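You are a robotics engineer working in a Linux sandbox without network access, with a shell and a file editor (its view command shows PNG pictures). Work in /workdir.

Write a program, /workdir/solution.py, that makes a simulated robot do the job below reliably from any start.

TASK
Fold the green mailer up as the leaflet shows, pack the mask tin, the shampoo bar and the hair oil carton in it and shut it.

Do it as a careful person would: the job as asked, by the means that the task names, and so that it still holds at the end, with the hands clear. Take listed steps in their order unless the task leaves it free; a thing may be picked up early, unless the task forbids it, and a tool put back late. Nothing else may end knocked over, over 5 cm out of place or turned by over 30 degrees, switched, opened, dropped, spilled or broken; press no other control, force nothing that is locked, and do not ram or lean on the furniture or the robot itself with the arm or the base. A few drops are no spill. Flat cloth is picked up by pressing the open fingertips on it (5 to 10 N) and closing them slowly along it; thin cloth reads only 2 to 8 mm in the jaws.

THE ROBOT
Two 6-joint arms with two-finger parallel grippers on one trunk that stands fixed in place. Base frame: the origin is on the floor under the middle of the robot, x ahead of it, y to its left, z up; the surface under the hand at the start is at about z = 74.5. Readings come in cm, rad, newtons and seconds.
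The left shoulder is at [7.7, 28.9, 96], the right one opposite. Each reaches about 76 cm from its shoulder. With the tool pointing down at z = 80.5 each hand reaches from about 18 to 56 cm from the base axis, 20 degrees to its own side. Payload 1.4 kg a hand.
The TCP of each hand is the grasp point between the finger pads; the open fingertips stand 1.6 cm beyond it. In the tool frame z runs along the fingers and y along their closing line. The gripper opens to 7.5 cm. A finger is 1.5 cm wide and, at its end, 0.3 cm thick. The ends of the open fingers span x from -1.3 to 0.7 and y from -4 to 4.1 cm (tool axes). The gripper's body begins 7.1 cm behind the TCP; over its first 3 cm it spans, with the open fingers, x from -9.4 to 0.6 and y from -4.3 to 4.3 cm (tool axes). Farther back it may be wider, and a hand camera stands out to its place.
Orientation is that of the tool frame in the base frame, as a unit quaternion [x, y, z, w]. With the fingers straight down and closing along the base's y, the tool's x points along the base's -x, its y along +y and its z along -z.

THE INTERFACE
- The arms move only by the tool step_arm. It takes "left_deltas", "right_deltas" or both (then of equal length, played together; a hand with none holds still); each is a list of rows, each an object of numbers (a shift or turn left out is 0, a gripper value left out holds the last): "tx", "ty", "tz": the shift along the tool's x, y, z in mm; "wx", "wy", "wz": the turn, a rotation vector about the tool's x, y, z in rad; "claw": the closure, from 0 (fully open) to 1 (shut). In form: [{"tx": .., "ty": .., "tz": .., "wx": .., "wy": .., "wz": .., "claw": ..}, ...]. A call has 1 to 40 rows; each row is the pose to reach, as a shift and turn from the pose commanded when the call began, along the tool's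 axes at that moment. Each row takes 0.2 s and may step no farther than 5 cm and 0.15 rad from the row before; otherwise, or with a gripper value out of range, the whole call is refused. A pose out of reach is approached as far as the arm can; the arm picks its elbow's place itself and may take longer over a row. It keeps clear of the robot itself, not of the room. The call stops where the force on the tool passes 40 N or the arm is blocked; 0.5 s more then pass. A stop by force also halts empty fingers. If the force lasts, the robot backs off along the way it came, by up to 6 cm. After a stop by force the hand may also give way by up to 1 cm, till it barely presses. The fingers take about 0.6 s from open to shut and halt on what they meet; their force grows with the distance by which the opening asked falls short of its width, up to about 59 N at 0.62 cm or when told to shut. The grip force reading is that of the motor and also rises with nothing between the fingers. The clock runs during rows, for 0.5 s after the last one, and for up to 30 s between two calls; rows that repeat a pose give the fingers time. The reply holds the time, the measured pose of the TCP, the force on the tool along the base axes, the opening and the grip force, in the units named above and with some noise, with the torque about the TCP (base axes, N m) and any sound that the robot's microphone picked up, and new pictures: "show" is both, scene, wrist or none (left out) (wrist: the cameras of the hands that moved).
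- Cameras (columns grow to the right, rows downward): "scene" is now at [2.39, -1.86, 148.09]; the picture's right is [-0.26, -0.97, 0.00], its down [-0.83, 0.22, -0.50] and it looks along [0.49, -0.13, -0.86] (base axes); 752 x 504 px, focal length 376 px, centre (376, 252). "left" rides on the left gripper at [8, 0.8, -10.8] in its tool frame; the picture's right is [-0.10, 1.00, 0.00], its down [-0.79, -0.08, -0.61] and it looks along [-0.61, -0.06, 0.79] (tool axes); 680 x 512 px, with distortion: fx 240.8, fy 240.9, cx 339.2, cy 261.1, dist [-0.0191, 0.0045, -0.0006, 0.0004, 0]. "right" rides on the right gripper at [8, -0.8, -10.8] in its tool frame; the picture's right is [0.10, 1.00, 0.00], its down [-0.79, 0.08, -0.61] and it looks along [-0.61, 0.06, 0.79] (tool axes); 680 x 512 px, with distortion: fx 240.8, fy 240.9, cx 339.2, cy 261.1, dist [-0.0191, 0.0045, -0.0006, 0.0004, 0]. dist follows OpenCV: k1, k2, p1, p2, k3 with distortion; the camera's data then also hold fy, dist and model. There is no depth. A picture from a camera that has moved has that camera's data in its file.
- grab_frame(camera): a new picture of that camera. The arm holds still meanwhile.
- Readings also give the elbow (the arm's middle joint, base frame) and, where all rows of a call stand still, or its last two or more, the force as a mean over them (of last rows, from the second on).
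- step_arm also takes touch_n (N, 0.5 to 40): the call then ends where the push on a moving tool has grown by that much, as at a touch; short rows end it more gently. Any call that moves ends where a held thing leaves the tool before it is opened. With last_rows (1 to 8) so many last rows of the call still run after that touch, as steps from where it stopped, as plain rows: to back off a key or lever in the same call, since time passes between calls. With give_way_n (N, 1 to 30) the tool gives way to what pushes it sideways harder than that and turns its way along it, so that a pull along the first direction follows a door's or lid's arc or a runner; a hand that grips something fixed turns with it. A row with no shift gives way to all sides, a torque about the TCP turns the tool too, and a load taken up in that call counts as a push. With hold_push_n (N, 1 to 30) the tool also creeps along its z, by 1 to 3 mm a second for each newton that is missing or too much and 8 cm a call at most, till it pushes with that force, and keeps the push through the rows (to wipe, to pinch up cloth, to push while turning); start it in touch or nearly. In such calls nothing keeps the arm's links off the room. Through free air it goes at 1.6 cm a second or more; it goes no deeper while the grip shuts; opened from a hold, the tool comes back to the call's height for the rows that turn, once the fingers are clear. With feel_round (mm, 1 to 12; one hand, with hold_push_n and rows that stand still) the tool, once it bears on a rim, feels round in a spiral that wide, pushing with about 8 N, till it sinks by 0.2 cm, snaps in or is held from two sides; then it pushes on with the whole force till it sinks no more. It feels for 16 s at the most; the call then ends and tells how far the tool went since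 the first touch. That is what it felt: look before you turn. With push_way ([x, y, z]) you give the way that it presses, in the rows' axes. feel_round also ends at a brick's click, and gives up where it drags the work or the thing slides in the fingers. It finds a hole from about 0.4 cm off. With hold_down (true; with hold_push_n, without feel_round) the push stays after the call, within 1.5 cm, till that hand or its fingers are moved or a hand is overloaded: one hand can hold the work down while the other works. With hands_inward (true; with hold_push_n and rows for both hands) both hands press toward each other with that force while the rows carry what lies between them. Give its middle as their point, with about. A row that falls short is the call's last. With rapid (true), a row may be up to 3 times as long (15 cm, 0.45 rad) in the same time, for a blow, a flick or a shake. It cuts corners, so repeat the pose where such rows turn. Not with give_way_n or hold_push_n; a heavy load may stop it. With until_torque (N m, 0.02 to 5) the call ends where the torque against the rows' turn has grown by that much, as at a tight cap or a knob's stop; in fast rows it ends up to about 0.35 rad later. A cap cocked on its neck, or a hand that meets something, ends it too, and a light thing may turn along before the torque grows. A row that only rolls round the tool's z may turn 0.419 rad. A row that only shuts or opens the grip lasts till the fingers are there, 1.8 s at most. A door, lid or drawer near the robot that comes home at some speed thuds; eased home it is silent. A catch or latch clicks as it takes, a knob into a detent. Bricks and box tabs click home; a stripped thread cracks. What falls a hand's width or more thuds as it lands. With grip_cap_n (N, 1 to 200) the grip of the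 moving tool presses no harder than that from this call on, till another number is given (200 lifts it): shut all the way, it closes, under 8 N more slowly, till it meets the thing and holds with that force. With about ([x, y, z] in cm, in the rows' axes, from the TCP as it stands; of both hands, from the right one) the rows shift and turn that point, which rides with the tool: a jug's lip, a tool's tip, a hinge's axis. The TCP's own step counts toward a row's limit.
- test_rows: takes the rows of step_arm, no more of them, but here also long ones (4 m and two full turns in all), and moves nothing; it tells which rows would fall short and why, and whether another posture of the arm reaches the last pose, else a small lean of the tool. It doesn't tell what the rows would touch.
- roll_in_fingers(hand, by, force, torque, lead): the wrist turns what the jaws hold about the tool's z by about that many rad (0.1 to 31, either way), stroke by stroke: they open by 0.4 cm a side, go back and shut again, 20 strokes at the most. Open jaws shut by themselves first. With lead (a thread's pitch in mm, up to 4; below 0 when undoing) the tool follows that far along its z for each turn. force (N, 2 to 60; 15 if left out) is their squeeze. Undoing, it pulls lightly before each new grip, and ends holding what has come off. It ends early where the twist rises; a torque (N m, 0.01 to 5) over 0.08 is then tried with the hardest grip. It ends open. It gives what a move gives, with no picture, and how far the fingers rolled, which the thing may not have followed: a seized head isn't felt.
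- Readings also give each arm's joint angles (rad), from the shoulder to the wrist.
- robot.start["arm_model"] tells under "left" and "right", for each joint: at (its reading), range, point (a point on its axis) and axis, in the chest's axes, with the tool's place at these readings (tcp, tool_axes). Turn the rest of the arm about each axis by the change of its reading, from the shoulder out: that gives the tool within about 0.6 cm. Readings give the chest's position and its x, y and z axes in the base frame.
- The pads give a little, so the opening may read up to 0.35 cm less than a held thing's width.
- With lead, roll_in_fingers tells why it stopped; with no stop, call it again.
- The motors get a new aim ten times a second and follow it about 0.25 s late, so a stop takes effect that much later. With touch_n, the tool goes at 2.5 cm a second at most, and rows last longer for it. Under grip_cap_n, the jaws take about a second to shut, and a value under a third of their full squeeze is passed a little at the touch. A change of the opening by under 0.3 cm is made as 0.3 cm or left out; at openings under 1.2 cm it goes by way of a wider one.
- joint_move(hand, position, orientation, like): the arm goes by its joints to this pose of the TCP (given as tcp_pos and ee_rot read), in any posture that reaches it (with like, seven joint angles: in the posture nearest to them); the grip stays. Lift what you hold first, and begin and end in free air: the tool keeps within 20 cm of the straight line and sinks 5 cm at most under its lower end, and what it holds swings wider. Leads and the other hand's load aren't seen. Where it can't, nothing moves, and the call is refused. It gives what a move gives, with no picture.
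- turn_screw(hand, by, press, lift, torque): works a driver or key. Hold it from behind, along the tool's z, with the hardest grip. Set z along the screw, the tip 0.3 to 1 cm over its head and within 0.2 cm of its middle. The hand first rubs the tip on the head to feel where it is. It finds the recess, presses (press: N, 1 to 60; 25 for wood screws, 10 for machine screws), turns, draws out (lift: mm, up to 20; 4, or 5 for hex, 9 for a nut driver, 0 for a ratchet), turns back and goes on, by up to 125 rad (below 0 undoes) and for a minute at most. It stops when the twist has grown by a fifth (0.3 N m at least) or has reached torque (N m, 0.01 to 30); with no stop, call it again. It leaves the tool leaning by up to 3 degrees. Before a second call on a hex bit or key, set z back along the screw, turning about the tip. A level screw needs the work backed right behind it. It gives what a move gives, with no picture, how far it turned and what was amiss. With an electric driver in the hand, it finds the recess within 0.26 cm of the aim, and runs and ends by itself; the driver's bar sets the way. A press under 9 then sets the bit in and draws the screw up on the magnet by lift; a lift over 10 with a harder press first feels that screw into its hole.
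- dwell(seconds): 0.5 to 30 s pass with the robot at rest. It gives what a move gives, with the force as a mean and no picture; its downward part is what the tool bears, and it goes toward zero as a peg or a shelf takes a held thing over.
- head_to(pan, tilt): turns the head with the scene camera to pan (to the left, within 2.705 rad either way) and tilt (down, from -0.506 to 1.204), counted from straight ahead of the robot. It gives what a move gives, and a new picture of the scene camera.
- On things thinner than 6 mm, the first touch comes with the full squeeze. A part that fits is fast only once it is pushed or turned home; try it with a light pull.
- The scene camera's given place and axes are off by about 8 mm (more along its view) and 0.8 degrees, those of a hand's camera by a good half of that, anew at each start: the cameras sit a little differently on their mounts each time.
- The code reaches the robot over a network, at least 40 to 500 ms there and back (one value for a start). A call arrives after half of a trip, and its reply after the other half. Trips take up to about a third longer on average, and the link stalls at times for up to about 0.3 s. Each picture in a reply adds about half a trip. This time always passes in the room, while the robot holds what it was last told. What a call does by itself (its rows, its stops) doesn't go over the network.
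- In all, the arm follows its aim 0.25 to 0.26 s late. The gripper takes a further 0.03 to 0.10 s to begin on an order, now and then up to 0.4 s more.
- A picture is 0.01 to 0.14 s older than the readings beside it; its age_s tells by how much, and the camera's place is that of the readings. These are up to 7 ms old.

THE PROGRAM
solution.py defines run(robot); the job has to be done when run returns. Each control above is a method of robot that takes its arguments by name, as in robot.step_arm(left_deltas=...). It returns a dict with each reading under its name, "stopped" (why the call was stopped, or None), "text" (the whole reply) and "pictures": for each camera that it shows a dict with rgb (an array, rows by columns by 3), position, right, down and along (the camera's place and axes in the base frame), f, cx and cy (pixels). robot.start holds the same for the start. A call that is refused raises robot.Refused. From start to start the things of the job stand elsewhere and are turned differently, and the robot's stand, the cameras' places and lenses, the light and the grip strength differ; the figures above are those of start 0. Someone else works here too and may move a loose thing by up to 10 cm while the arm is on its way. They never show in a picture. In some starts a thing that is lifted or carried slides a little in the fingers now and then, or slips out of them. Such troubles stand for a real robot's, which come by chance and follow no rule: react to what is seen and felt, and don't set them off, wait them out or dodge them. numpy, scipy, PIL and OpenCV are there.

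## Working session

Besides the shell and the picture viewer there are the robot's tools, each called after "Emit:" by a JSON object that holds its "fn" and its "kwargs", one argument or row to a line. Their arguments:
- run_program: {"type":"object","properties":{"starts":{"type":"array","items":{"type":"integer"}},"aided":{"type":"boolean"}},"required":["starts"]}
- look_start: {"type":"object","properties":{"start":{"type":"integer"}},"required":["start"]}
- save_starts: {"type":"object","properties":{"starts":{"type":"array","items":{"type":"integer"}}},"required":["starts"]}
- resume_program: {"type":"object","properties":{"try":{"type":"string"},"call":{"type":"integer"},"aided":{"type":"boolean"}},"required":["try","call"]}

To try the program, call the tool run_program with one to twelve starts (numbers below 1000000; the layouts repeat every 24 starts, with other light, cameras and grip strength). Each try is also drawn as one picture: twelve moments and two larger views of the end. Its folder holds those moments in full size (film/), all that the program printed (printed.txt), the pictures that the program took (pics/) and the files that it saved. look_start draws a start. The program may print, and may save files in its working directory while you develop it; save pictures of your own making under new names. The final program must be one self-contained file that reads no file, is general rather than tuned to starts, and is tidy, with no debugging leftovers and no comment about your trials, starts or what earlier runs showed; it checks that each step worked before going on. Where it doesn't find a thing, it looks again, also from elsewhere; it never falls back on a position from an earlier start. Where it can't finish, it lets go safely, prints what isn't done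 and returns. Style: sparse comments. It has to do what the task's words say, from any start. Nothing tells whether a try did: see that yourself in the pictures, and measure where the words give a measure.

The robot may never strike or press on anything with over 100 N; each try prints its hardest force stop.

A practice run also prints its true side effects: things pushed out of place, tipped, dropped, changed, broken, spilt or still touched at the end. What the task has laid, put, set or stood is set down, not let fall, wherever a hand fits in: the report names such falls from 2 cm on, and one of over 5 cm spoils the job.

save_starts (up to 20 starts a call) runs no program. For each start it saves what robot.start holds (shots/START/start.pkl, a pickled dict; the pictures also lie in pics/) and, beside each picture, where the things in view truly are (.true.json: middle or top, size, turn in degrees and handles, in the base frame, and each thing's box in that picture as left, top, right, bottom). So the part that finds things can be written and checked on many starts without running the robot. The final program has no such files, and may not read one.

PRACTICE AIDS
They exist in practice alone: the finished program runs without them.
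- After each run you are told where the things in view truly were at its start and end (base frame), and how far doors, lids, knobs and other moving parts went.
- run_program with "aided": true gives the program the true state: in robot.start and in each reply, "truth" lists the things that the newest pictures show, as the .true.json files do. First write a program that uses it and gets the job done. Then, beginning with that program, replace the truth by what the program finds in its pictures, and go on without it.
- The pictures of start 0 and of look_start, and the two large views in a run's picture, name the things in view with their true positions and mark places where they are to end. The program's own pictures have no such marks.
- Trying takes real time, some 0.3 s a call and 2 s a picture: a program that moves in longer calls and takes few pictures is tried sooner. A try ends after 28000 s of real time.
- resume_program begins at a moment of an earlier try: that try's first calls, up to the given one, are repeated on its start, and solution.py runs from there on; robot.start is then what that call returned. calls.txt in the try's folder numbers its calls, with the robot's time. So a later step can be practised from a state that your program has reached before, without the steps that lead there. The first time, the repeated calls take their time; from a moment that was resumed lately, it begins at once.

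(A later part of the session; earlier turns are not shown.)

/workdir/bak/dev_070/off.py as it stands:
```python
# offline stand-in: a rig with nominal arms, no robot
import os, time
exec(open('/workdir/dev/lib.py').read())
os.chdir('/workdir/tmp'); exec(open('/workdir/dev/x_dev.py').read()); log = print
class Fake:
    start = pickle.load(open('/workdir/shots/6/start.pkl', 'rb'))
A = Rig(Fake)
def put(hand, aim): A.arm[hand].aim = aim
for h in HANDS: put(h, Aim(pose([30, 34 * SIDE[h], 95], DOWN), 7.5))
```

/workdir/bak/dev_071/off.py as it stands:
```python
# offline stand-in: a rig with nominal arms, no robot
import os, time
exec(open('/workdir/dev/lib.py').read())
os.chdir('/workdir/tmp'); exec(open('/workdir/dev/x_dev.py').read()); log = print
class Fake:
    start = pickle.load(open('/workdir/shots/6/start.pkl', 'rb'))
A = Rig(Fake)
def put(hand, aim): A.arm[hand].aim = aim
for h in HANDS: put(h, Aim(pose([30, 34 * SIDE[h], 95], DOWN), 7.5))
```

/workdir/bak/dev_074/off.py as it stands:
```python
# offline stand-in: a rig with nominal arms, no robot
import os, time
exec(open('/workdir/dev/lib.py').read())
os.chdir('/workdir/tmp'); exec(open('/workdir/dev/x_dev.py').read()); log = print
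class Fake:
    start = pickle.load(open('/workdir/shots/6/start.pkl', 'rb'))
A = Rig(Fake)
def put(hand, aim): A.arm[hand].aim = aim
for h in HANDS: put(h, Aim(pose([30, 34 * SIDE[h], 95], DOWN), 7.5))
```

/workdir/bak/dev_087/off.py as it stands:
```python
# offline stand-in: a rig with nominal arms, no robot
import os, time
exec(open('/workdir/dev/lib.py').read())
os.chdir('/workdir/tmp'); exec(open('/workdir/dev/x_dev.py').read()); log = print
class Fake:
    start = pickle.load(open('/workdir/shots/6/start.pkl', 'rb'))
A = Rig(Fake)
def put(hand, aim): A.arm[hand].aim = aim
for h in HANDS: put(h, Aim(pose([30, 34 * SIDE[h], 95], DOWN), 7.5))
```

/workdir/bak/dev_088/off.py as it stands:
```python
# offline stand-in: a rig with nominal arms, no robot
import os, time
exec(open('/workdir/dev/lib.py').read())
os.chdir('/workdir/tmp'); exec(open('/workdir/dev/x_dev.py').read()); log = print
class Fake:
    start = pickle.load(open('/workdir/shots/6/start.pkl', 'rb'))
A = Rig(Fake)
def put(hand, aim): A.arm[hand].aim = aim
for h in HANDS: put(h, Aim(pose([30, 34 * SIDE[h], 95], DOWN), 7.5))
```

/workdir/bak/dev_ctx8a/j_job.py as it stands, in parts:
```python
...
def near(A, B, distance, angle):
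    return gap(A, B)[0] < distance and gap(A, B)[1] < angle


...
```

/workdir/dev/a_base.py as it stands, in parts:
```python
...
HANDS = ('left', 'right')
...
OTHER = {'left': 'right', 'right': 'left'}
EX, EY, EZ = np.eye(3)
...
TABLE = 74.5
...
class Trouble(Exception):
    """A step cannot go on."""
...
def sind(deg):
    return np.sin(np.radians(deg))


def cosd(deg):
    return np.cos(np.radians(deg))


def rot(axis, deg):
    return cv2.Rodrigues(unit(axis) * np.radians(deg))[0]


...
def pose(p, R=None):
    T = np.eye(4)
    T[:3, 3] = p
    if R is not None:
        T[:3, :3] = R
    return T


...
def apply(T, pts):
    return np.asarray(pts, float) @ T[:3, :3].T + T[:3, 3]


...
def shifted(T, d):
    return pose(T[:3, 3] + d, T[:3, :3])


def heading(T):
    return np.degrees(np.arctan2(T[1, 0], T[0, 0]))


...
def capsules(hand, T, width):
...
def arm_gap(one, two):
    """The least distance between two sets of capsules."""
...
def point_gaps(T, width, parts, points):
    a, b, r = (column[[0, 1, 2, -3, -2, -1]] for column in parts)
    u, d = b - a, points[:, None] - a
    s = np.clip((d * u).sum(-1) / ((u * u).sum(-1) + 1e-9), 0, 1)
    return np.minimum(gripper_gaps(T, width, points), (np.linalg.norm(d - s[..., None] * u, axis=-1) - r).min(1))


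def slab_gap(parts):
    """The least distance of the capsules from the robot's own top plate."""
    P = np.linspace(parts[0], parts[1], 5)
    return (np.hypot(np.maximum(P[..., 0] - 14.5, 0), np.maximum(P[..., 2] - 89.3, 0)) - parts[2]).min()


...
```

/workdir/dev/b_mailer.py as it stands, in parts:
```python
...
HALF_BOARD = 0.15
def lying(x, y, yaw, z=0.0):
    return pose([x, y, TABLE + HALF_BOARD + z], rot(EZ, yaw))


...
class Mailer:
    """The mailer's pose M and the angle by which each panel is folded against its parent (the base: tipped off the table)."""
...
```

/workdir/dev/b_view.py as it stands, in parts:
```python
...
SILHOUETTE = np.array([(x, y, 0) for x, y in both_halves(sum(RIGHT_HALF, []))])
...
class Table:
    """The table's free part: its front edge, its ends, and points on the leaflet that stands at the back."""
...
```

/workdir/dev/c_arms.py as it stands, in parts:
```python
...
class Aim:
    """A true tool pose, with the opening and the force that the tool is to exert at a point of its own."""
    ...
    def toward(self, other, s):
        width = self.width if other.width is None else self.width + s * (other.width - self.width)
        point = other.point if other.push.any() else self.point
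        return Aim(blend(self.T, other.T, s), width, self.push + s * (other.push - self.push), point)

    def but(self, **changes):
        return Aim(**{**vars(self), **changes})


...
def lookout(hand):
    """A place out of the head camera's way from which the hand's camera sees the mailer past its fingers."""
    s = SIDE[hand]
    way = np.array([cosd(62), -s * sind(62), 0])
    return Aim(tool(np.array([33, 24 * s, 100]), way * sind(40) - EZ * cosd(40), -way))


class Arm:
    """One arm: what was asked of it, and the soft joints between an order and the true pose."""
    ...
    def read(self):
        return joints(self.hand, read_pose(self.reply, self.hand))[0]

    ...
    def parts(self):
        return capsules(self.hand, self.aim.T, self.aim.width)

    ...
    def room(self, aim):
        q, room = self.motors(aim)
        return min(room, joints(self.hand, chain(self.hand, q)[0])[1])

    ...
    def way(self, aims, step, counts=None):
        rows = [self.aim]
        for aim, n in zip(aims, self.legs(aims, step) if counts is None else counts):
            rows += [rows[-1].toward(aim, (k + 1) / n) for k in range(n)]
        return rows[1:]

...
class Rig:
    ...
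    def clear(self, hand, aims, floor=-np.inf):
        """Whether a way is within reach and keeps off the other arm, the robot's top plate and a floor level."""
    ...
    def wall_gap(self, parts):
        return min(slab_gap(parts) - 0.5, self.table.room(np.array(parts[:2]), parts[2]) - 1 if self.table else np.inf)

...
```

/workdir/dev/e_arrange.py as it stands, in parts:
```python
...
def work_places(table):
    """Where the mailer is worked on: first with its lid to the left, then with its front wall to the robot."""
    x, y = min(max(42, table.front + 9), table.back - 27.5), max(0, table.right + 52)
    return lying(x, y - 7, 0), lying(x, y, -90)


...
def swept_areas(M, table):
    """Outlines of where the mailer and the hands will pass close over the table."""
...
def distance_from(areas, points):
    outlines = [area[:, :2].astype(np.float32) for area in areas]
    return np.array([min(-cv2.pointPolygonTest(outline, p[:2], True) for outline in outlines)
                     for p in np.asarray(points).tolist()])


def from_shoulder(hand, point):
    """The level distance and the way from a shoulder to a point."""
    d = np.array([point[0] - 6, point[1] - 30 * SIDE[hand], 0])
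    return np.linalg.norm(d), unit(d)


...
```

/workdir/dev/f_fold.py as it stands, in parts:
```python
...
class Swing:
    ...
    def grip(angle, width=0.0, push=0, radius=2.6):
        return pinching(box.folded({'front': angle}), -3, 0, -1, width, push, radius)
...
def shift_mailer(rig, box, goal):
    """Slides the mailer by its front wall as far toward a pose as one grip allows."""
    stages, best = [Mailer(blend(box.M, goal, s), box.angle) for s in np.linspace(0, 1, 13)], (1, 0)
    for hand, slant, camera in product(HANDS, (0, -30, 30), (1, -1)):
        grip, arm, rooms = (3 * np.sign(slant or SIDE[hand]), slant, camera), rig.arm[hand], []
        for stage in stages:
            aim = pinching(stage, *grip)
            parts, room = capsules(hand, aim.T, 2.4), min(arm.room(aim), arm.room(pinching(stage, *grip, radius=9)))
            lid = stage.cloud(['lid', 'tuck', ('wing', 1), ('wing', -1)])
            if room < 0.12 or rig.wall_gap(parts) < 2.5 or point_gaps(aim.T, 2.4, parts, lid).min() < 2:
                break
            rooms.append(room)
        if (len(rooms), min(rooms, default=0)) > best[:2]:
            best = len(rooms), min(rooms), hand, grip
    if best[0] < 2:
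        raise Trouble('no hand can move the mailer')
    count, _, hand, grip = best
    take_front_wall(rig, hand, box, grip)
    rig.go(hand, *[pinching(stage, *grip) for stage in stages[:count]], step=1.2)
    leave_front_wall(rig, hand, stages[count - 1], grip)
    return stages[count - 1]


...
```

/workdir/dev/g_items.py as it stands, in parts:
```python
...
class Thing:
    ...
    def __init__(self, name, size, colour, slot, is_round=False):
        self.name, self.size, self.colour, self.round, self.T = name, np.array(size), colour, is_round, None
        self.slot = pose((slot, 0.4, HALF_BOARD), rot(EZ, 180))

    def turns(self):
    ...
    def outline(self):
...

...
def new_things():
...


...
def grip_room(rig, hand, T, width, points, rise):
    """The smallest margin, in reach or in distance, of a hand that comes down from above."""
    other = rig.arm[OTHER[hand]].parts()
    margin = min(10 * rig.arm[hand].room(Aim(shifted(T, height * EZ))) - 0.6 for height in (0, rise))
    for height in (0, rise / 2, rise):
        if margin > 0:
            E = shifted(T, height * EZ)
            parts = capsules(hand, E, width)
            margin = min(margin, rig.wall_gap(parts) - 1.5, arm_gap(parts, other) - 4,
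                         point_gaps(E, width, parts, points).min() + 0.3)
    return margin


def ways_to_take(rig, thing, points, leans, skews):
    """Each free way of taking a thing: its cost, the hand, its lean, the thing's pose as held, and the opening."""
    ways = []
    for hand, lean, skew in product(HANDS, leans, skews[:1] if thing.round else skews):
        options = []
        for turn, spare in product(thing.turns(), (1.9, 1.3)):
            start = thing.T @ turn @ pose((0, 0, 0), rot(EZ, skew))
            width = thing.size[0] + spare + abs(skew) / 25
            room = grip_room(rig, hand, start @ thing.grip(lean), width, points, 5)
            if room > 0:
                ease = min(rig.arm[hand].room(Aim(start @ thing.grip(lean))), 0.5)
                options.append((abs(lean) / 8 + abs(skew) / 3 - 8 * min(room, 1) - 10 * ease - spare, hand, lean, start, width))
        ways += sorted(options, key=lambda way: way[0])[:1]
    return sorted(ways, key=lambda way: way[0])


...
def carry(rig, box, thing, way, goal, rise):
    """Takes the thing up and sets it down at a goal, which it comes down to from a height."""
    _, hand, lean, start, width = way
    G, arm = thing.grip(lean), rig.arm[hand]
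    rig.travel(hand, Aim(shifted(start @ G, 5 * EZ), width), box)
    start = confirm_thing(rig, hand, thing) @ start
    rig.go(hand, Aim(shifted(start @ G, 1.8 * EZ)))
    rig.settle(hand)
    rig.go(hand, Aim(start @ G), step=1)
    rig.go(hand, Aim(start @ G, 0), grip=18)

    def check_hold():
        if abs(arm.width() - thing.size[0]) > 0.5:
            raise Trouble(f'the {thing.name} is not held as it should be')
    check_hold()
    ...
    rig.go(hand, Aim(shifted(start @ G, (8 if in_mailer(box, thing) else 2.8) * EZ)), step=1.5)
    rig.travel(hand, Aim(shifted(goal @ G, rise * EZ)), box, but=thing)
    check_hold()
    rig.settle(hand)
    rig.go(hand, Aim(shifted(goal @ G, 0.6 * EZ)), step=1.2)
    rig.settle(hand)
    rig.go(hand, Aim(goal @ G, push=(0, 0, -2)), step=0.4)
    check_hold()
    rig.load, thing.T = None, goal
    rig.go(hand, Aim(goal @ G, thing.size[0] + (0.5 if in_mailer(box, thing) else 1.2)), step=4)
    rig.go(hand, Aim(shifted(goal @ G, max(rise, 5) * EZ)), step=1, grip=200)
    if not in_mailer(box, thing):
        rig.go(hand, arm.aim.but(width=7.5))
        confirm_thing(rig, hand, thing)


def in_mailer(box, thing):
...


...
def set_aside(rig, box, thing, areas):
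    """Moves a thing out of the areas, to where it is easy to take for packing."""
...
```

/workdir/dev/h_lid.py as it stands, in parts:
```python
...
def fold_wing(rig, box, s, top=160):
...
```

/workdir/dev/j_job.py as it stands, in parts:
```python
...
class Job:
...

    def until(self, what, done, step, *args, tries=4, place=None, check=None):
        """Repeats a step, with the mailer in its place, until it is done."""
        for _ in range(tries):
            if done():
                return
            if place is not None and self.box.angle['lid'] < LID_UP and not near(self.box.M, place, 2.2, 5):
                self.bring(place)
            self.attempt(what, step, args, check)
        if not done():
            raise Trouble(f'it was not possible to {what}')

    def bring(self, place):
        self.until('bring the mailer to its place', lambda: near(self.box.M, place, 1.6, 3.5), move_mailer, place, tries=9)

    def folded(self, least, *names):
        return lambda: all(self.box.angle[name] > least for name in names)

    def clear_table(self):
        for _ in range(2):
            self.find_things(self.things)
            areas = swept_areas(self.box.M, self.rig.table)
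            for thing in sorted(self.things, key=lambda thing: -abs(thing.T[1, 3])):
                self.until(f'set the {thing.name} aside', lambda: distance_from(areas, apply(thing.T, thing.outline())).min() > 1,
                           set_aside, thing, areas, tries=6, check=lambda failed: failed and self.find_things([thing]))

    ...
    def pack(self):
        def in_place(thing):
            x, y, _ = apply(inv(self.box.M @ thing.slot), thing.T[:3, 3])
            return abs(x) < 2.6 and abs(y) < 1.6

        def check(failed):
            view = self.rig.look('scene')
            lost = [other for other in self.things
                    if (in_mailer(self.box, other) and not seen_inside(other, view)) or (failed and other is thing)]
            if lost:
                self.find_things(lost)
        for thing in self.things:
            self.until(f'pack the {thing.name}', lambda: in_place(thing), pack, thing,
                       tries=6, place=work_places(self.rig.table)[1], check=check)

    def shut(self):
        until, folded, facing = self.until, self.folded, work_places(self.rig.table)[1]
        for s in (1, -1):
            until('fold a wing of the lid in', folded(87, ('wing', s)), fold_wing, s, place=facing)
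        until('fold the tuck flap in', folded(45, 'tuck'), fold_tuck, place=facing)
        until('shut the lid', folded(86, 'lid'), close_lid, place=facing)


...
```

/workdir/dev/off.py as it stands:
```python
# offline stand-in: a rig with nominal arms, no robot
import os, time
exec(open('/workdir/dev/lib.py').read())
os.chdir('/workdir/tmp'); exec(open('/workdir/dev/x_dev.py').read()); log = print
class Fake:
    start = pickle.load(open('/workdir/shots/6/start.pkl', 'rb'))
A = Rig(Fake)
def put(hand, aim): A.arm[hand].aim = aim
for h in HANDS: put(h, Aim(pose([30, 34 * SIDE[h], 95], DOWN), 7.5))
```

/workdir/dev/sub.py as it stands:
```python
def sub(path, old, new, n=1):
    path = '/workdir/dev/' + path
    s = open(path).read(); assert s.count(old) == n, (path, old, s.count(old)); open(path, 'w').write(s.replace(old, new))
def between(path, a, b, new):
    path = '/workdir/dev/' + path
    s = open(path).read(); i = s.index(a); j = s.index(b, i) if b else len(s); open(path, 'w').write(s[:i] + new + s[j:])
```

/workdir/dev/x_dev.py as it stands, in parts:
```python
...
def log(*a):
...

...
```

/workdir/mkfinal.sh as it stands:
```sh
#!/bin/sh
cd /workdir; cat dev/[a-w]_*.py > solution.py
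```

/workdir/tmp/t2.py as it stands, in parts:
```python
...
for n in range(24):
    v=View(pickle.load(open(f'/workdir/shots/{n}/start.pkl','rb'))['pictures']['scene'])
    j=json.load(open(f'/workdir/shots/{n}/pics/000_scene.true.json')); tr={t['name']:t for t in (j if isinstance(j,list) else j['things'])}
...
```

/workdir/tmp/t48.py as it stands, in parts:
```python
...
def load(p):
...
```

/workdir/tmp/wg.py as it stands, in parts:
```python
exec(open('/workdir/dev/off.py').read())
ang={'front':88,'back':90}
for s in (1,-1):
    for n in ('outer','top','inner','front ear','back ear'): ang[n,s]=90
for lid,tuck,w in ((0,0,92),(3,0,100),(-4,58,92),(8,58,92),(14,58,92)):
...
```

```bash
cd /workdir; cat > tmp/lr.py <<'E'
exec(open('/workdir/dev/off.py').read())
ang={'front':88,'back':90}
for s in (1,-1):
    for n in ('outer','top','inner','front ear','back ear'): ang[n,s]=90
class F:
    def __init__(s): s.arm=A.arm; s.m=[9,9,9]; s.table=None
    def go(s,hand,*aims,**k):
        for r in s.arm[hand].way(list(aims),3): s.chk(hand,r)
        s.arm[hand].aim=s.arm[hand].aim.toward(aims[-1],1)
    follow=go
    def chk(s,hand,r):
        P=capsules(hand,r.T,r.width if r.width is not None else 3)
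        s.m=[min(s.m[0],s.arm[hand].room(r)),min(s.m[1],slab_gap(P)),min(s.m[2],arm_gap(P,s.arm[OTHER[hand]].parts()))]
    def travel(s,hand,aim,box): s.arm[hand].aim=s.arm[hand].aim.toward(aim,1); s.chk(hand,s.arm[hand].aim)
    def wait(s,t): pass
observe=lambda rig,box: box
confirm=lambda *a: None
class S:
    def fit(s,b): return b
    def share(s,b): return 0
sighting=lambda *a: S()
Arm.width=lambda s: 0.3
for dx,dy in ((0,0),(2.2,0),(-2.2,0),(0,2.2),(0,-2.2)):
  for yaw in (-102,-98,-95,-90,-85,-82,-78):
    out=[]
    for name,f,extra in (('w+',lambda r,b: fold_wing(r,b,1),{}),('w-',lambda r,b: fold_wing(r,b,-1),{('wing',1):92}),
         ('tuck',fold_tuck,{('wing',1):92,('wing',-1):92}),('lid',close_lid,{('wing',1):92,('wing',-1):92,'tuck':58})):
        for h in HANDS: put(h, lookout(h).but(width=3))
        r=F(); f(r,Mailer(lying(42+dx,dy,yaw),{**ang,**extra}))
        out.append(f"{name} r{r.m[0]:5.2f} s{r.m[1]:4.1f} a{r.m[2]:4.1f}")
    print(dx,dy,yaw,' | '.join(out))
E
time python3 tmp/lr.py
```

```text
0 0 -102 w+ r-0.26 s 9.0 a 9.0 | w- r-0.29 s 9.0 a 9.0 | tuck r 0.15 s 7.2 a 4.8 | lid r 0.58 s 9.0 a 9.0
0 0 -98 w+ r-0.13 s 9.0 a 9.0 | w- r-0.03 s 9.0 a 9.0 | tuck r 0.16 s 7.9 a 4.8 | lid r 0.54 s 9.0 a 9.0
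0 0 -95 w+ r-0.03 s 9.0 a 9.0 | w- r 0.18 s 9.0 a 9.0 | tuck r 0.17 s 8.4 a 4.8 | lid r 0.50 s 9.0 a 9.0
0 0 -90 w+ r 0.16 s 9.0 a 9.0 | w- r 0.16 s 9.0 a 9.0 | tuck r 0.19 s 9.0 a 4.8 | lid r 0.44 s 9.0 a 9.0
0 0 -85 w+ r 0.18 s 9.0 a 9.0 | w- r-0.03 s 9.0 a 9.0 | tuck r 0.18 s 9.0 a 4.8 | lid r 0.37 s 9.0 a 9.0
0 0 -82 w+ r-0.03 s 9.0 a 9.0 | w- r-0.13 s 9.0 a 9.0 | tuck r 0.04 s 9.0 a 4.8 | lid r 0.32 s 9.0 a 9.0
0 0 -78 w+ r-0.29 s 9.0 a 9.0 | w- r-0.26 s 9.0 a 9.0 | tuck r-0.27 s 9.0 a 4.8 | lid r 0.26 s 9.0 a 9.0
2.2 0 -102 w+ r-0.24 s 9.0 a 9.0 | w- r-0.52 s 9.0 a 9.0 | tuck r 0.19 s 9.0 a 4.8 | lid r 0.42 s 9.0 a 9.0
2.2 0 -98 w+ r-0.12 s 9.0 a 9.0 | w- r-0.24 s 9.0 a 9.0 | tuck r 0.21 s 9.0 a 4.8 | lid r 0.38 s 9.0 a 9.0
2.2 0 -95 w+ r-0.01 s 9.0 a 9.0 | w- r-0.03 s 9.0 a 9.0 | tuck r 0.22 s 9.0 a 4.8 | lid r 0.34 s 9.0 a 9.0
2.2 0 -90 w+ r 0.18 s 9.0 a 9.0 | w- r 0.18 s 9.0 a 9.0 | tuck r 0.25 s 9.0 a 4.8 | lid r 0.27 s 9.0 a 9.0
2.2 0 -85 w+ r-0.03 s 9.0 a 9.0 | w- r-0.01 s 9.0 a 9.0 | tuck r 0.04 s 9.0 a 4.8 | lid r 0.20 s 9.0 a 9.0
2.2 0 -82 w+ r-0.24 s 9.0 a 9.0 | w- r-0.12 s 9.0 a 9.0 | tuck r-0.20 s 9.0 a 4.8 | lid r 0.16 s 9.0 a 9.0
2.2 0 -78 w+ r-0.52 s 9.0 a 9.0 | w- r-0.24 s 9.0 a 9.0 | tuck r-0.26 s 9.0 a 4.8 | lid r 0.10 s 9.0 a 9.0
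-2.2 0 -102 w+ r-0.27 s 9.0 a 9.0 | w- r-0.19 s 9.0 a 9.0 | tuck r 0.10 s 5.4 a 4.8 | lid r 0.71 s 9.0 a 9.0
-2.2 0 -98 w+ r-0.15 s 9.0 a 9.0 | w- r 0.19 s 9.0 a 9.0 | tuck r 0.11 s 6.1 a 4.8 | lid r 0.68 s 9.0 a 9.0
-2.2 0 -95 w+ r-0.04 s 9.0 a 9.0 | w- r 0.34 s 9.0 a 9.0 | tuck r 0.12 s 6.6 a 4.8 | lid r 0.65 s 9.0 a 9.0
-2.2 0 -90 w+ r 0.15 s 9.0 a 9.0 | w- r 0.14 s 9.0 a 9.0 | tuck r 0.14 s 7.6 a 4.8 | lid r 0.60 s 9.0 a 9.0
-2.2 0 -85 w+ r 0.34 s 9.0 a 9.0 | w- r-0.04 s 9.0 a 9.0 | tuck r 0.17 s 8.7 a 4.8 | lid r 0.53 s 9.0 a 9.0
-2.2 0 -82 w+ r 0.19 s 9.0 a 9.0 | w- r-0.15 s 9.0 a 9.0 | tuck r 0.16 s 9.0 a 4.8 | lid r 0.49 s 9.0 a 9.0
-2.2 0 -78 w+ r-0.19 s 9.0 a 9.0 | w- r-0.27 s 9.0 a 9.0 | tuck r-0.00 s 9.0 a 4.8 | lid r 0.43 s 9.0 a 9.0
0 2.2 -102 w+ r-0.35 s 9.0 a 9.0 | w- r-0.34 s 9.0 a 9.0 | tuck r 0.18 s 7.3 a 4.8 | lid r 0.49 s 9.0 a 9.0
0 2.2 -98 w+ r-0.23 s 9.0 a 9.0 | w- r-0.18 s 9.0 a 9.0 | tuck r 0.19 s 8.0 a 4.8 | lid r 0.44 s 9.0 a 9.0
0 2.2 -95 w+ r-0.13 s 9.0 a 9.0 | w- r 0.11 s 9.0 a 9.0 | tuck r 0.20 s 8.6 a 4.8 | lid r 0.41 s 9.0 a 9.0
0 2.2 -90 w+ r 0.05 s 9.0 a 9.0 | w- r 0.29 s 9.0 a 9.0 | tuck r 0.22 s 9.0 a 4.8 | lid r 0.34 s 9.0 a 9.0
0 2.2 -85 w+ r 0.24 s 9.0 a 9.0 | w- r 0.09 s 9.0 a 9.0 | tuck r 0.22 s 9.0 a 4.8 | lid r 0.28 s 9.0 a 9.0
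0 2.2 -82 w+ r 0.03 s 9.0 a 9.0 | w- r-0.02 s 9.0 a 9.0 | tuck r 0.09 s 9.0 a 4.8 | lid r 0.23 s 9.0 a 9.0
0 2.2 -78 w+ r-0.25 s 9.0 a 9.0 | w- r-0.16 s 9.0 a 9.0 | tuck r-0.21 s 9.0 a 4.8 | lid r 0.17 s 9.0 a 9.0
0 -2.2 -102 w+ r-0.16 s 9.0 a 9.0 | w- r-0.25 s 9.0 a 9.0 | tuck r 0.12 s 7.0 a 4.8 | lid r 0.67 s 9.0 a 9.0
0 -2.2 -98 w+ r-0.02 s 9.0 a 9.0 | w- r 0.03 s 9.0 a 9.0 | tuck r 0.13 s 7.7 a 4.8 | lid r 0.62 s 9.0 a 9.0
0 -2.2 -95 w+ r 0.09 s 9.0 a 9.0 | w- r 0.24 s 9.0 a 9.0 | tuck r 0.14 s 8.3 a 4.8 | lid r 0.59 s 9.0 a 9.0
0 -2.2 -90 w+ r 0.29 s 9.0 a 9.0 | w- r 0.05 s 9.0 a 9.0 | tuck r 0.17 s 9.0 a 4.8 | lid r 0.52 s 9.0 a 9.0
0 -2.2 -85 w+ r 0.11 s 9.0 a 9.0 | w- r-0.13 s 9.0 a 9.0 | tuck r 0.12 s 9.0 a 4.8 | lid r 0.45 s 9.0 a 9.0
0 -2.2 -82 w+ r-0.18 s 9.0 a 9.0 | w- r-0.23 s 9.0 a 9.0 | tuck r-0.01 s 9.0 a 4.8 | lid r 0.41 s 9.0 a 9.0
0 -2.2 -78 w+ r-0.34 s 9.0 a 9.0 | w- r-0.35 s 9.0 a 9.0 | tuck r-0.32 s 9.0 a 4.8 | lid r 0.34 s 9.0 a 9.0
real	1m22.146s
user	1m21.770s
sys	0m0.180s
```

```bash
cd /workdir; grep -l "ways_to_take\|set_aside" tmp/*.py dry/* 2>/dev/null; ls shots | wc -l; ls shots/6; ls dry; grep -n "class Table" -A45 dev/*.py | cut -d- -f3- | head -70
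```

```text
tmp/before_wrap.py
tmp/o2.py
84
pics
start.pkl
dry
dev/b_view.py:153:class Table:
    """The table's free part: its front edge, its ends, and points on the leaflet that stands at the back."""

    def __init__(self, view, M):
        def wood(xs, ys, least=-np.inf):
            grid = level(xs, ys)
            tones = view.sample(view.tones, grid, np.nan)
            blank = np.zeros(grid.shape[:2], np.uint8)
            corners = (apply(M, SILHOUETTE)[:, :2] - grid[0, 0, :2]) / (grid[1, 1] - grid[0, 0])[:2]
            cv2.fillPoly(blank, [np.int32(corners[:, ::-1])], 1)
            return np.where(((cv2.dilate(blank, np.ones((5, 5))) > 0) | (tones[..., 2] < least))[..., None], np.nan, tones)
        xs, ys = np.arange(45, 14, -0.5), np.arange(-40, 40, 0.5)
        self.front = first_step(wood(xs, ys), xs)
        xs, ys = np.arange(self.front + 2, self.front + 60, 0.5), np.arange(36, 70, 0.5)
        self.left, self.right = (first_step(wood(xs, s * ys, -0.7).swapaxes(0, 1), s * ys) for s in (1, -1))
        xs, ys = np.arange(55, 105, 0.5), np.arange(max(self.right, -55) + 2, 55, 0.5)
        pale = cv2.morphologyEx((wood(xs, ys)[..., :2].sum(-1) < -0.24).astype(np.uint8), cv2.MORPH_CLOSE, np.ones((3, 3)))
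        pale = cv2.morphologyEx(pale, cv2.MORPH_OPEN, np.ones((21, 21)), borderValue=0)
        foot = (np.c_[xs[pale.argmax(0)], ys][pale.any(0)] if pale.any() else np.c_[np.full(len(ys), self.front + 48), ys])[::3]
        self.back = foot[:, 0].min()
        self.leaflet = np.array([(*p, TABLE + z) for p in foot for z in np.arange(0, 30, 2.5)])

    def room(self, points, radius=0.0):
        """How far points keep from the walls that may stand at the table's ends."""
        return np.min(np.minimum(self.left - points[..., 1], points[..., 1] - self.right) - radius)
```

```bash
cd /workdir; cat tmp/o2.py; ls shots | tr '\n' ' '; ls shots/6/pics; python3 -c "
import json;d=json.load(open('/workdir/shots/6/pics/000_scene.true.json'));print(json.dumps(d)[:1500])"
```

```text
exec(open('/workdir/dev/off.py').read())
job = Job(Fake); restore(job, '060_start16/cp_366'); rig = job.rig; box = job.box
thing = job.things[0]
print(thing.T[:3, 3], [(round(w[0], 1), w[1]) for w in ways_to_take(rig, thing, rig.obstacles(box, thing), (PACKING_LEAN,), (0, 12, -12))])
def go(hand, *aims, step=2.5, grip=None):
    rows = rig.arm[hand].way(list(aims), step)
    for k, a in enumerate(rows): print(k + 1, hand, a.T[:3, 3], rig.arm[hand].solve(a.T)[0], gaps(rig, hand, a, box)[:42])
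    rig.arm[hand].aim = rows[-1]
    if len(rows) > 3: raise SystemExit
rig.go = go
pack(rig, box, thing)
0 1 10 1000 1001 1002 1003 1004 1005 1006 1007 1008 1009 1010 1011 1012 1013 1014 1015 1016 1017 1018 1019 1020 1021 1022 1023 1024 1025 1026 1027 1028 1029 1030 1031 1032 1033 1034 1035 1036 1037 1038 1039 1040 1041 1042 1043 1044 1045 1046 1047 1048 1049 1050 1051 1052 1053 1054 1055 1056 1057 1058 11 12 13 14 15 16 17 18 19 2 20 21 22 23 3 4 48 5 6 7 8 9 000_left.json
000_left.png
000_left.true.json
000_right.json
000_right.png
000_right.true.json
000_scene.json
000_scene.png
000_scene.true.json
{"time_s": 0.0, "things": [{"name": "green mailer", "centre": [44.0, -8.5, 74.6], "size": [19.6, 11.3, 0.3], "yaw": -1.0, "tilt": 0, "foot_top_z": [74.5, 74.8], "box": [387, 222, 442, 298]}, {"name": "mask tin", "centre": [52.8, -29.9, 75.7], "size": [5.5, 5.5, 2.4], "yaw": -41.0, "tilt": 0, "foot_top_z": [74.5, 76.9]}, {"name": "green mailer inside", "top": [44.0, -8.1, 74.8], "size": [15.2, 8.6], "yaw": -1.0}, {"name": "shampoo bar", "centre": [34.7, 27.6, 75.5], "size": [4.0, 5.6, 2.0], "yaw": -108.0, "tilt": 0, "foot_top_z": [74.5, 76.5], "box": [232, 281, 263, 312]}, {"name": "hair oil carton", "centre": [59.1, 24.8, 75.6], "size": [2.4, 7.2, 2.2], "yaw": -104.0, "tilt": 0, "foot_top_z": [74.5, 76.7]}, {"name": "green mailer left lid wing", "centre": [33.1, 9.1, 74.6], "handles": [[30.8, 10.3, 74.6]], "moves": "turns", "axis": [0.01, 1.0, 0.0], "pivot": [35.4, 8.9, 74.6], "now": 0.0, "shut_open": [90.0, 0.0], "box": [313, 293, 359, 318]}, {"name": "green mailer left back ear", "centre": [32.0, 0.3, 74.6], "handles": [[30.1, -0.1, 74.6]], "moves": "turns", "axis": [0.01, 1.0, 0.0], "pivot": [34.5, 0.5, 74.6], "now": 0.0, "shut_open": [90.0, 0.0], "box": [361, 296, 388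, 320]}, {"name": "green mailer tuck flap", "centre": [44.2, 17.2, 74.6], "handles": [[44.2, 19.2, 74.6]], "moves": "turns", "axis": [1.0, -0.01, 0.0], "pivot": [44.2, 14.4, 74.6], "now": -0.0, "shut_open": [90.0, 0.0], "box": [285, 228, 316, 292]}, {"name": "green mailer lid", "centre": [44.1, 9.0, 74.6], "m
```

```bash
cd /workdir; cat > tmp/ed1.py <<'E'
exec(open('dev/sub.py').read())
sub('f_fold.py', "point_gaps(aim.T, 2.4, parts, lid).min() < 2:", "point_gaps(aim.T, 2.4, parts, lid).min() < 1:")
sub('g_items.py', """margin = min(margin, rig.wall_gap(parts) - 1.5, arm_gap(parts, other) - 4,
""", """margin = min(margin, rig.wall_gap(parts) - 1.5, slab_gap(parts) - 4, arm_gap(parts, other) - 4,
""")
sub('g_items.py', """        self.slot = pose((slot, 0.4, HALF_BOARD), rot(EZ, 180))
""", """        self.slot, self.grips_tried = pose((slot, 0.4, HALF_BOARD), rot(EZ, 180)), []
""")
sub('g_items.py', """            room = grip_room(rig, hand, start @ thing.grip(lean), width, points, 5)
            if room > 0:
                ease = min(rig.arm[hand].room(Aim(start @ thing.grip(lean))), 0.5)
""", """            T = start @ thing.grip(lean)
            room = grip_room(rig, hand, T, width, points, 5)
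            if room > 0 and sum(near(T, tried, 1.5, 8) for tried in thing.grips_tried) < 2:
                ease = min(rig.arm[hand].room(Aim(T)), 0.5)
""")
sub('g_items.py', '''"""Each free way of taking a thing: its cost, the hand, its lean, the thing's pose as held, and the opening."""''',
 '''"""Each free way of taking a thing that has not failed twice: cost, hand, lean, the thing's pose as held, and opening."""''')
sub('g_items.py', """    G, arm = thing.grip(lean), rig.arm[hand]
    rig.travel(hand, Aim(shifted(start @ G, 5 * EZ), width), box)
""", """    G, arm = thing.grip(lean), rig.arm[hand]
    thing.grips_tried.append(start @ G)
    rig.travel(hand, Aim(shifted(start @ G, 5 * EZ), width), box)
""")
sub('g_items.py', """    rig.load, thing.T = None, goal
""", """    rig.load, thing.T, thing.grips_tried = None, goal, []
""")
sub('j_job.py', """    def until(self, what, done, step, *args, tries=4, place=None, check=None):
        \"\"\"Repeats a step, with the mailer in its place, until it is done.\"\"\"""", """    def until(self, what, done, step, *args, tries=4, place=None, askew=5, check=None):
        \"\"\"Repeats a step, with the mailer in its place, until it is done.\"\"\"""")
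sub('j_job.py', "not near(self.box.M, place, 2.2, 5):", "not near(self.box.M, place, 2.2, askew):")
sub('j_job.py', """        self.until('bring the mailer to its place', lambda: near(self.box.M, place, 1.6, 3.5), move_mailer, place, tries=9)
""", """        try:
            self.until('bring the mailer to its place', lambda: near(self.box.M, place, 1.6, 3.5), move_mailer, place, tries=9)
        except Trouble:
            if not near(self.box.M, place, 4, 12):
                raise
""")
sub('j_job.py', "fold_tuck, place=facing)", "fold_tuck, place=facing, askew=8)")
sub('j_job.py', "close_lid, place=facing)", "close_lid, place=facing, askew=10)")
sub('j_job.py', "set_aside, thing, areas, tries=6,", "set_aside, thing, areas, tries=8,")
sub('j_job.py', "tries=6, place=work_places(self.rig.table)[1], check=check)", "tries=9, place=work_places(self.rig.table)[1], check=check)")
E
python3 tmp/ed1.py; cat dev/lib.py
cat > tmp/lay.py <<'E'
exec(open('/workdir/dev/off.py').read())
import json, sys, glob
from multiprocessing import Pool
ang={'front':88,'back':90}
for s in (1,-1):
    for n in ('outer','top','inner','front ear','back ear'): ang[n,s]=90
LOGS=[]
def carry(rig, box, thing, way, goal, rise):
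    T=way[3]@thing.grip(way[2])
    LOGS.append(f"{thing.name.split()[-1][:3]}{'>' if rise<5 else '!'}{way[1][0]}{way[2]}")
    thing.T=goal
def draw_nearer(rig, box, thing):
    hand = 'left' if thing.T[1, 3] > 0 else 'right'
    d,way=from_shoulder(hand, thing.T[:3, 3])
    LOGS.append(f"DRAW{thing.name.split()[-1][:3]}@{thing.T[:2,3].round()}d{d:.0f}")
    if d<45: raise Trouble('near draw')
    thing.T=shifted(thing.T,-8*way)
spread_things=lambda *a: None
def one(args):
    n,seed=args
    rng=np.random.default_rng(seed+100*n); LOGS.clear()
    st=pickle.load(open(f'/workdir/shots/{n}/start.pkl','rb'))
    T={}
    for f in glob.glob(f'/workdir/shots/{n}/pics/*.true.json'):
        T.update({t['name']:t for t in json.load(open(f))['things']})
    if not all(k in T for k in ('green mailer','mask tin','shampoo bar','hair oil carton')): return n,seed,'missing'
    M=lying(*T['green mailer']['centre'][:2],T['green mailer']['yaw'])
    tb=Table.__new__(Table); tb.front,tb.left,tb.right,tb.back=TAB.get(n,(22,60,-60,72))
    tb.leaflet=np.array([(tb.back,y,TABLE+z) for y in range(-10,10,2) for z in np.arange(0,30,2.5)])
    A.table=tb; A.things=new_things(); box=Mailer(M)
    for h in HANDS: put(h, lookout(h).but(width=7.5))
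    for th in A.things:
        t=T[th.name]; th.T=pose((*t['centre'][:2],TABLE),rot(EZ,t['yaw']))
    if seed:
        th=A.things[rng.integers(3)]
        for _ in range(50):
            a=rng.uniform(0,360); new=shifted(th.T,rng.uniform(3,10)*np.array([cosd(a),sind(a),0]))
            if new[0,3]>tb.front+4 and distance_from([apply(M,SILHOUETTE)],new[None,:3,3]).min()>5 and min(np.linalg.norm(o.T[:3,3]-new[:3,3]) for o in A.things if o is not th)>8:
                th.T=new; break
    try:
        areas=swept_areas(M,tb)
        for th in sorted(A.things,key=lambda t:-abs(t.T[1,3])):
            for k in range(5):
                if distance_from(areas, apply(th.T, th.outline())).min() > 1: break
                set_aside(A,box,th,areas)
        box=Mailer(work_places(tb)[1],ang)
        for th in A.things:
            for k in range(5):
                if in_mailer(box,th): break
                pack(A,box,th)
            else: raise Trouble('loop')
    except Trouble as e:
        LOGS.append(f'FAIL {e} {th.name} {th.T[:2,3].round()} {heading(th.T):.0f}')
    return n,seed,' '.join(LOGS)
TAB={}
import re as _re
for f in glob.glob('/workdir/runs/*_start*/log.txt'):
    n=int(f.split('start')[1].split('/')[0])%24
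    m=_re.search(r'^table (\S+) (\S+) (\S+) (\S+)',open(f).read(),_re.M)
    if m:
        try: fr,bk,r,l=map(float,m.groups()); TAB[n]=(fr,l,r,bk)
        except ValueError: pass
seeds=range(int(sys.argv[1]),int(sys.argv[2]))
with Pool(os.cpu_count()) as p:
    for r in p.imap(one,[(n,s) for n in range(24) for s in seeds]): print(*r)
E
nproc; time python3 tmp/lay.py 0 1
```

```text
import glob, pickle, sys
for f in sorted(glob.glob('/workdir/dev/[a-w]_*.py')): exec(compile(open(f).read(), f, 'exec'))
sys.path.insert(0, '/workdir/dev')
from mont import mont
np.set_printoptions(precision=2, suppress=True, linewidth=200)
def unview(d):
    v = View.__new__(View); v.__dict__.update(d); return v
import json
def pic(path):
    d = json.load(open(path + '.json')); d['rgb'] = cv2.imread(path + '.png')[..., ::-1]
    return d
def rec(path):
    d = pickle.load(open(path if path.startswith('/') else '/workdir/runs/' + path, 'rb'))
    for c, v in d['views'].items():
        T = v['T']
        d['views'][c] = View(dict(rgb=cv2.imdecode(v['png'], 1), position=T[:3, 3], right=T[:3, 0], down=T[:3, 1], along=T[:3, 2], f=v['f'][0], fy=v['f'][1], cx=v['c'][0], cy=v['c'][1], dist=v['dist']))
    return d
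2
0 0 bar>l0 tin!r-32 bar!l-32 car>l-44 car!l-32
1 0 bar>l0 car>l-30 tin>r-30 tin!r-32 bar!l-32 car!l-32
2 0 tin>r0 bar>l-15 tin!r-32 bar!l-32 car>l-44 car!l-32
3 0 car>l0 tin>r15 bar>l-30 tin!r-32 bar!l-32 car!l-32
4 0 tin>r0 bar>l0 car>l-44 tin!r-32 bar!l-32 car!l-32
5 0 car>l0 tin>r-30 bar>l-30 tin!r-32 bar!l-32 car!l-32
6 0 tin>r0 bar>l0 car>l-30 tin!r-32 bar!l-32 car!l-32
7 0 tin>r0 car>l0 tin!r-32 bar!l-32 car!l-32
8 0 bar>l-15 car>l-30 tin!r-32 bar!l-32 car!l-32
9 0 tin>r0 car>l0 bar>l-15 tin!r-32 bar!l-32 car!l-32
10 0 car>l0 bar>l0 tin>r-15 tin!r-32 bar!l-32 car!l-32
11 0 bar>l0 tin!r-32 bar!l-32 car!l-32
12 0 tin>r0 car>l0 bar>l0 tin!r-32 bar!l-32 car!l-32
13 0 bar>l-30 car>l-44 tin!r-32 bar!l-32 car!l-32
14 0 tin>r0 bar>l0 car>l-30 tin!r-32 bar!l-32 car!l-32
15 0 bar>l0 tin>r-30 tin!r-32 bar!l-32 car>l-44 car!l-32
16 0 car>l-15 bar>l0 tin!r-32 bar!l-32 car!l-32
17 0 car>l0 bar>l0 tin>r0 tin!r-32 bar!l-32 car!l-32
18 0 tin>r15 car>l-30 tin!r-32 bar>l15 bar!l-32 car!l-32
19 0 bar>l0 tin!r-32 bar!l-32 DRAWcar@[76. 15.]d72 DRAWcar@[68. 17.]d64 car>l-44 car!l-32
20 0 car>l0 bar>l-30 tin!r-32 bar!l-32 car!l-32
21 0 bar>l0 tin>r-15 car>l-30 tin!r-32 bar!l-32 car!l-32
22 0 bar>l0 car>l-30 tin!r-32 bar!l-32 car!l-32
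23 0 car>l0 bar>l0 tin>r-30 tin!r-32 bar!l-32 car!l-32
real	1m43.900s
user	3m10.359s
sys	0m1.196s
```

```bash
cd /workdir; time python3 tmp/lay.py 1 4 > tmp/lay.out; grep -c . tmp/lay.out; grep -E "FAIL|DRAW" tmp/lay.out
```

```text
72
15 1 bar>l0 tin>r-30 tin!r-32 bar!l-32 DRAWcar@[75. 33.]d69 car>l-44 car!l-32
19 1 tin>r0 bar>l0 tin!r-32 bar!l-32 DRAWcar@[76. 15.]d72 DRAWcar@[68. 17.]d64 car>l-44 car!l-32
19 2 bar>l0 tin!r-32 bar!l-32 DRAWcar@[74. 20.]d69 DRAWcar@[66. 21.]d61 car!l-32
19 3 bar>l0 tin>r-44 tin!r-32 bar!l-32 DRAWcar@[76. 15.]d72 DRAWcar@[68. 17.]d64 car>l-44 car!l-32
real	4m19.505s
user	8m11.707s
sys	0m1.234s
```

```bash
cd /workdir; ./mkfinal.sh; awk 'length>130' solution.py; python3 -m pyflakes solution.py 2>&1 | head; python3 -c "import ast;ast.parse(open('solution.py').read())"; cp solution.py bak/final_c.py; diff bak/final_b.py solution.py
```

```text
python3.13: No module named pyflakes
1401c1401
<             if room < 0.12 or rig.wall_gap(parts) < 2.5 or point_gaps(aim.T, 2.4, parts, lid).min() < 2:
---
>             if room < 0.12 or rig.wall_gap(parts) < 2.5 or point_gaps(aim.T, 2.4, parts, lid).min() < 1:
1658c1658
<         self.slot = pose((slot, 0.4, HALF_BOARD), rot(EZ, 180))
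---
>         self.slot, self.grips_tried = pose((slot, 0.4, HALF_BOARD), rot(EZ, 180)), []
1760c1760
<             margin = min(margin, rig.wall_gap(parts) - 1.5, arm_gap(parts, other) - 4,
---
>             margin = min(margin, rig.wall_gap(parts) - 1.5, slab_gap(parts) - 4, arm_gap(parts, other) - 4,
1766c1766
<     """Each free way of taking a thing: its cost, the hand, its lean, the thing's pose as held, and the opening."""
---
>     """Each free way of taking a thing that has not failed twice: cost, hand, lean, the thing's pose as held, and opening."""
1773,1775c1773,1776
<             room = grip_room(rig, hand, start @ thing.grip(lean), width, points, 5)
<             if room > 0:
<                 ease = min(rig.arm[hand].room(Aim(start @ thing.grip(lean))), 0.5)
---
>             T = start @ thing.grip(lean)
>             room = grip_room(rig, hand, T, width, points, 5)
>             if room > 0 and sum(near(T, tried, 1.5, 8) for tried in thing.grips_tried) < 2:
>                 ease = min(rig.arm[hand].room(Aim(T)), 0.5)
1812a1814
>     thing.grips_tried.append(start @ G)
1833c1835
<     rig.load, thing.T = None, goal
---
>     rig.load, thing.T, thing.grips_tried = None, goal, []
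2104c2106
<     def until(self, what, done, step, *args, tries=4, place=None, check=None):
---
>     def until(self, what, done, step, *args, tries=4, place=None, askew=5, check=None):
2109c2111
<             if place is not None and self.box.angle['lid'] < LID_UP and not near(self.box.M, place, 2.2, 5):
---
>             if place is not None and self.box.angle['lid'] < LID_UP and not near(self.box.M, place, 2.2, askew):
2116c2118,2122
<         self.until('bring the mailer to its place', lambda: near(self.box.M, place, 1.6, 3.5), move_mailer, place, tries=9)
---
>         try:
>             self.until('bring the mailer to its place', lambda: near(self.box.M, place, 1.6, 3.5), move_mailer, place, tries=9)
>         except Trouble:
>             if not near(self.box.M, place, 4, 12):
>                 raise
2127c2133
<                            set_aside, thing, areas, tries=6, check=lambda failed: failed and self.find_things([thing]))
---
>                            set_aside, thing, areas, tries=8, check=lambda failed: failed and self.find_things([thing]))
2154c2160
<                        tries=6, place=work_places(self.rig.table)[1], check=check)
---
>                        tries=9, place=work_places(self.rig.table)[1], check=check)
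2160,2161c2166,2167
<         until('fold the tuck flap in', folded(45, 'tuck'), fold_tuck, place=facing)
<         until('shut the lid', folded(86, 'lid'), close_lid, place=facing)
---
>         until('fold the tuck flap in', folded(45, 'tuck'), fold_tuck, place=facing, askew=8)
>         until('shut the lid', folded(86, 'lid'), close_lid, place=facing, askew=10)
```

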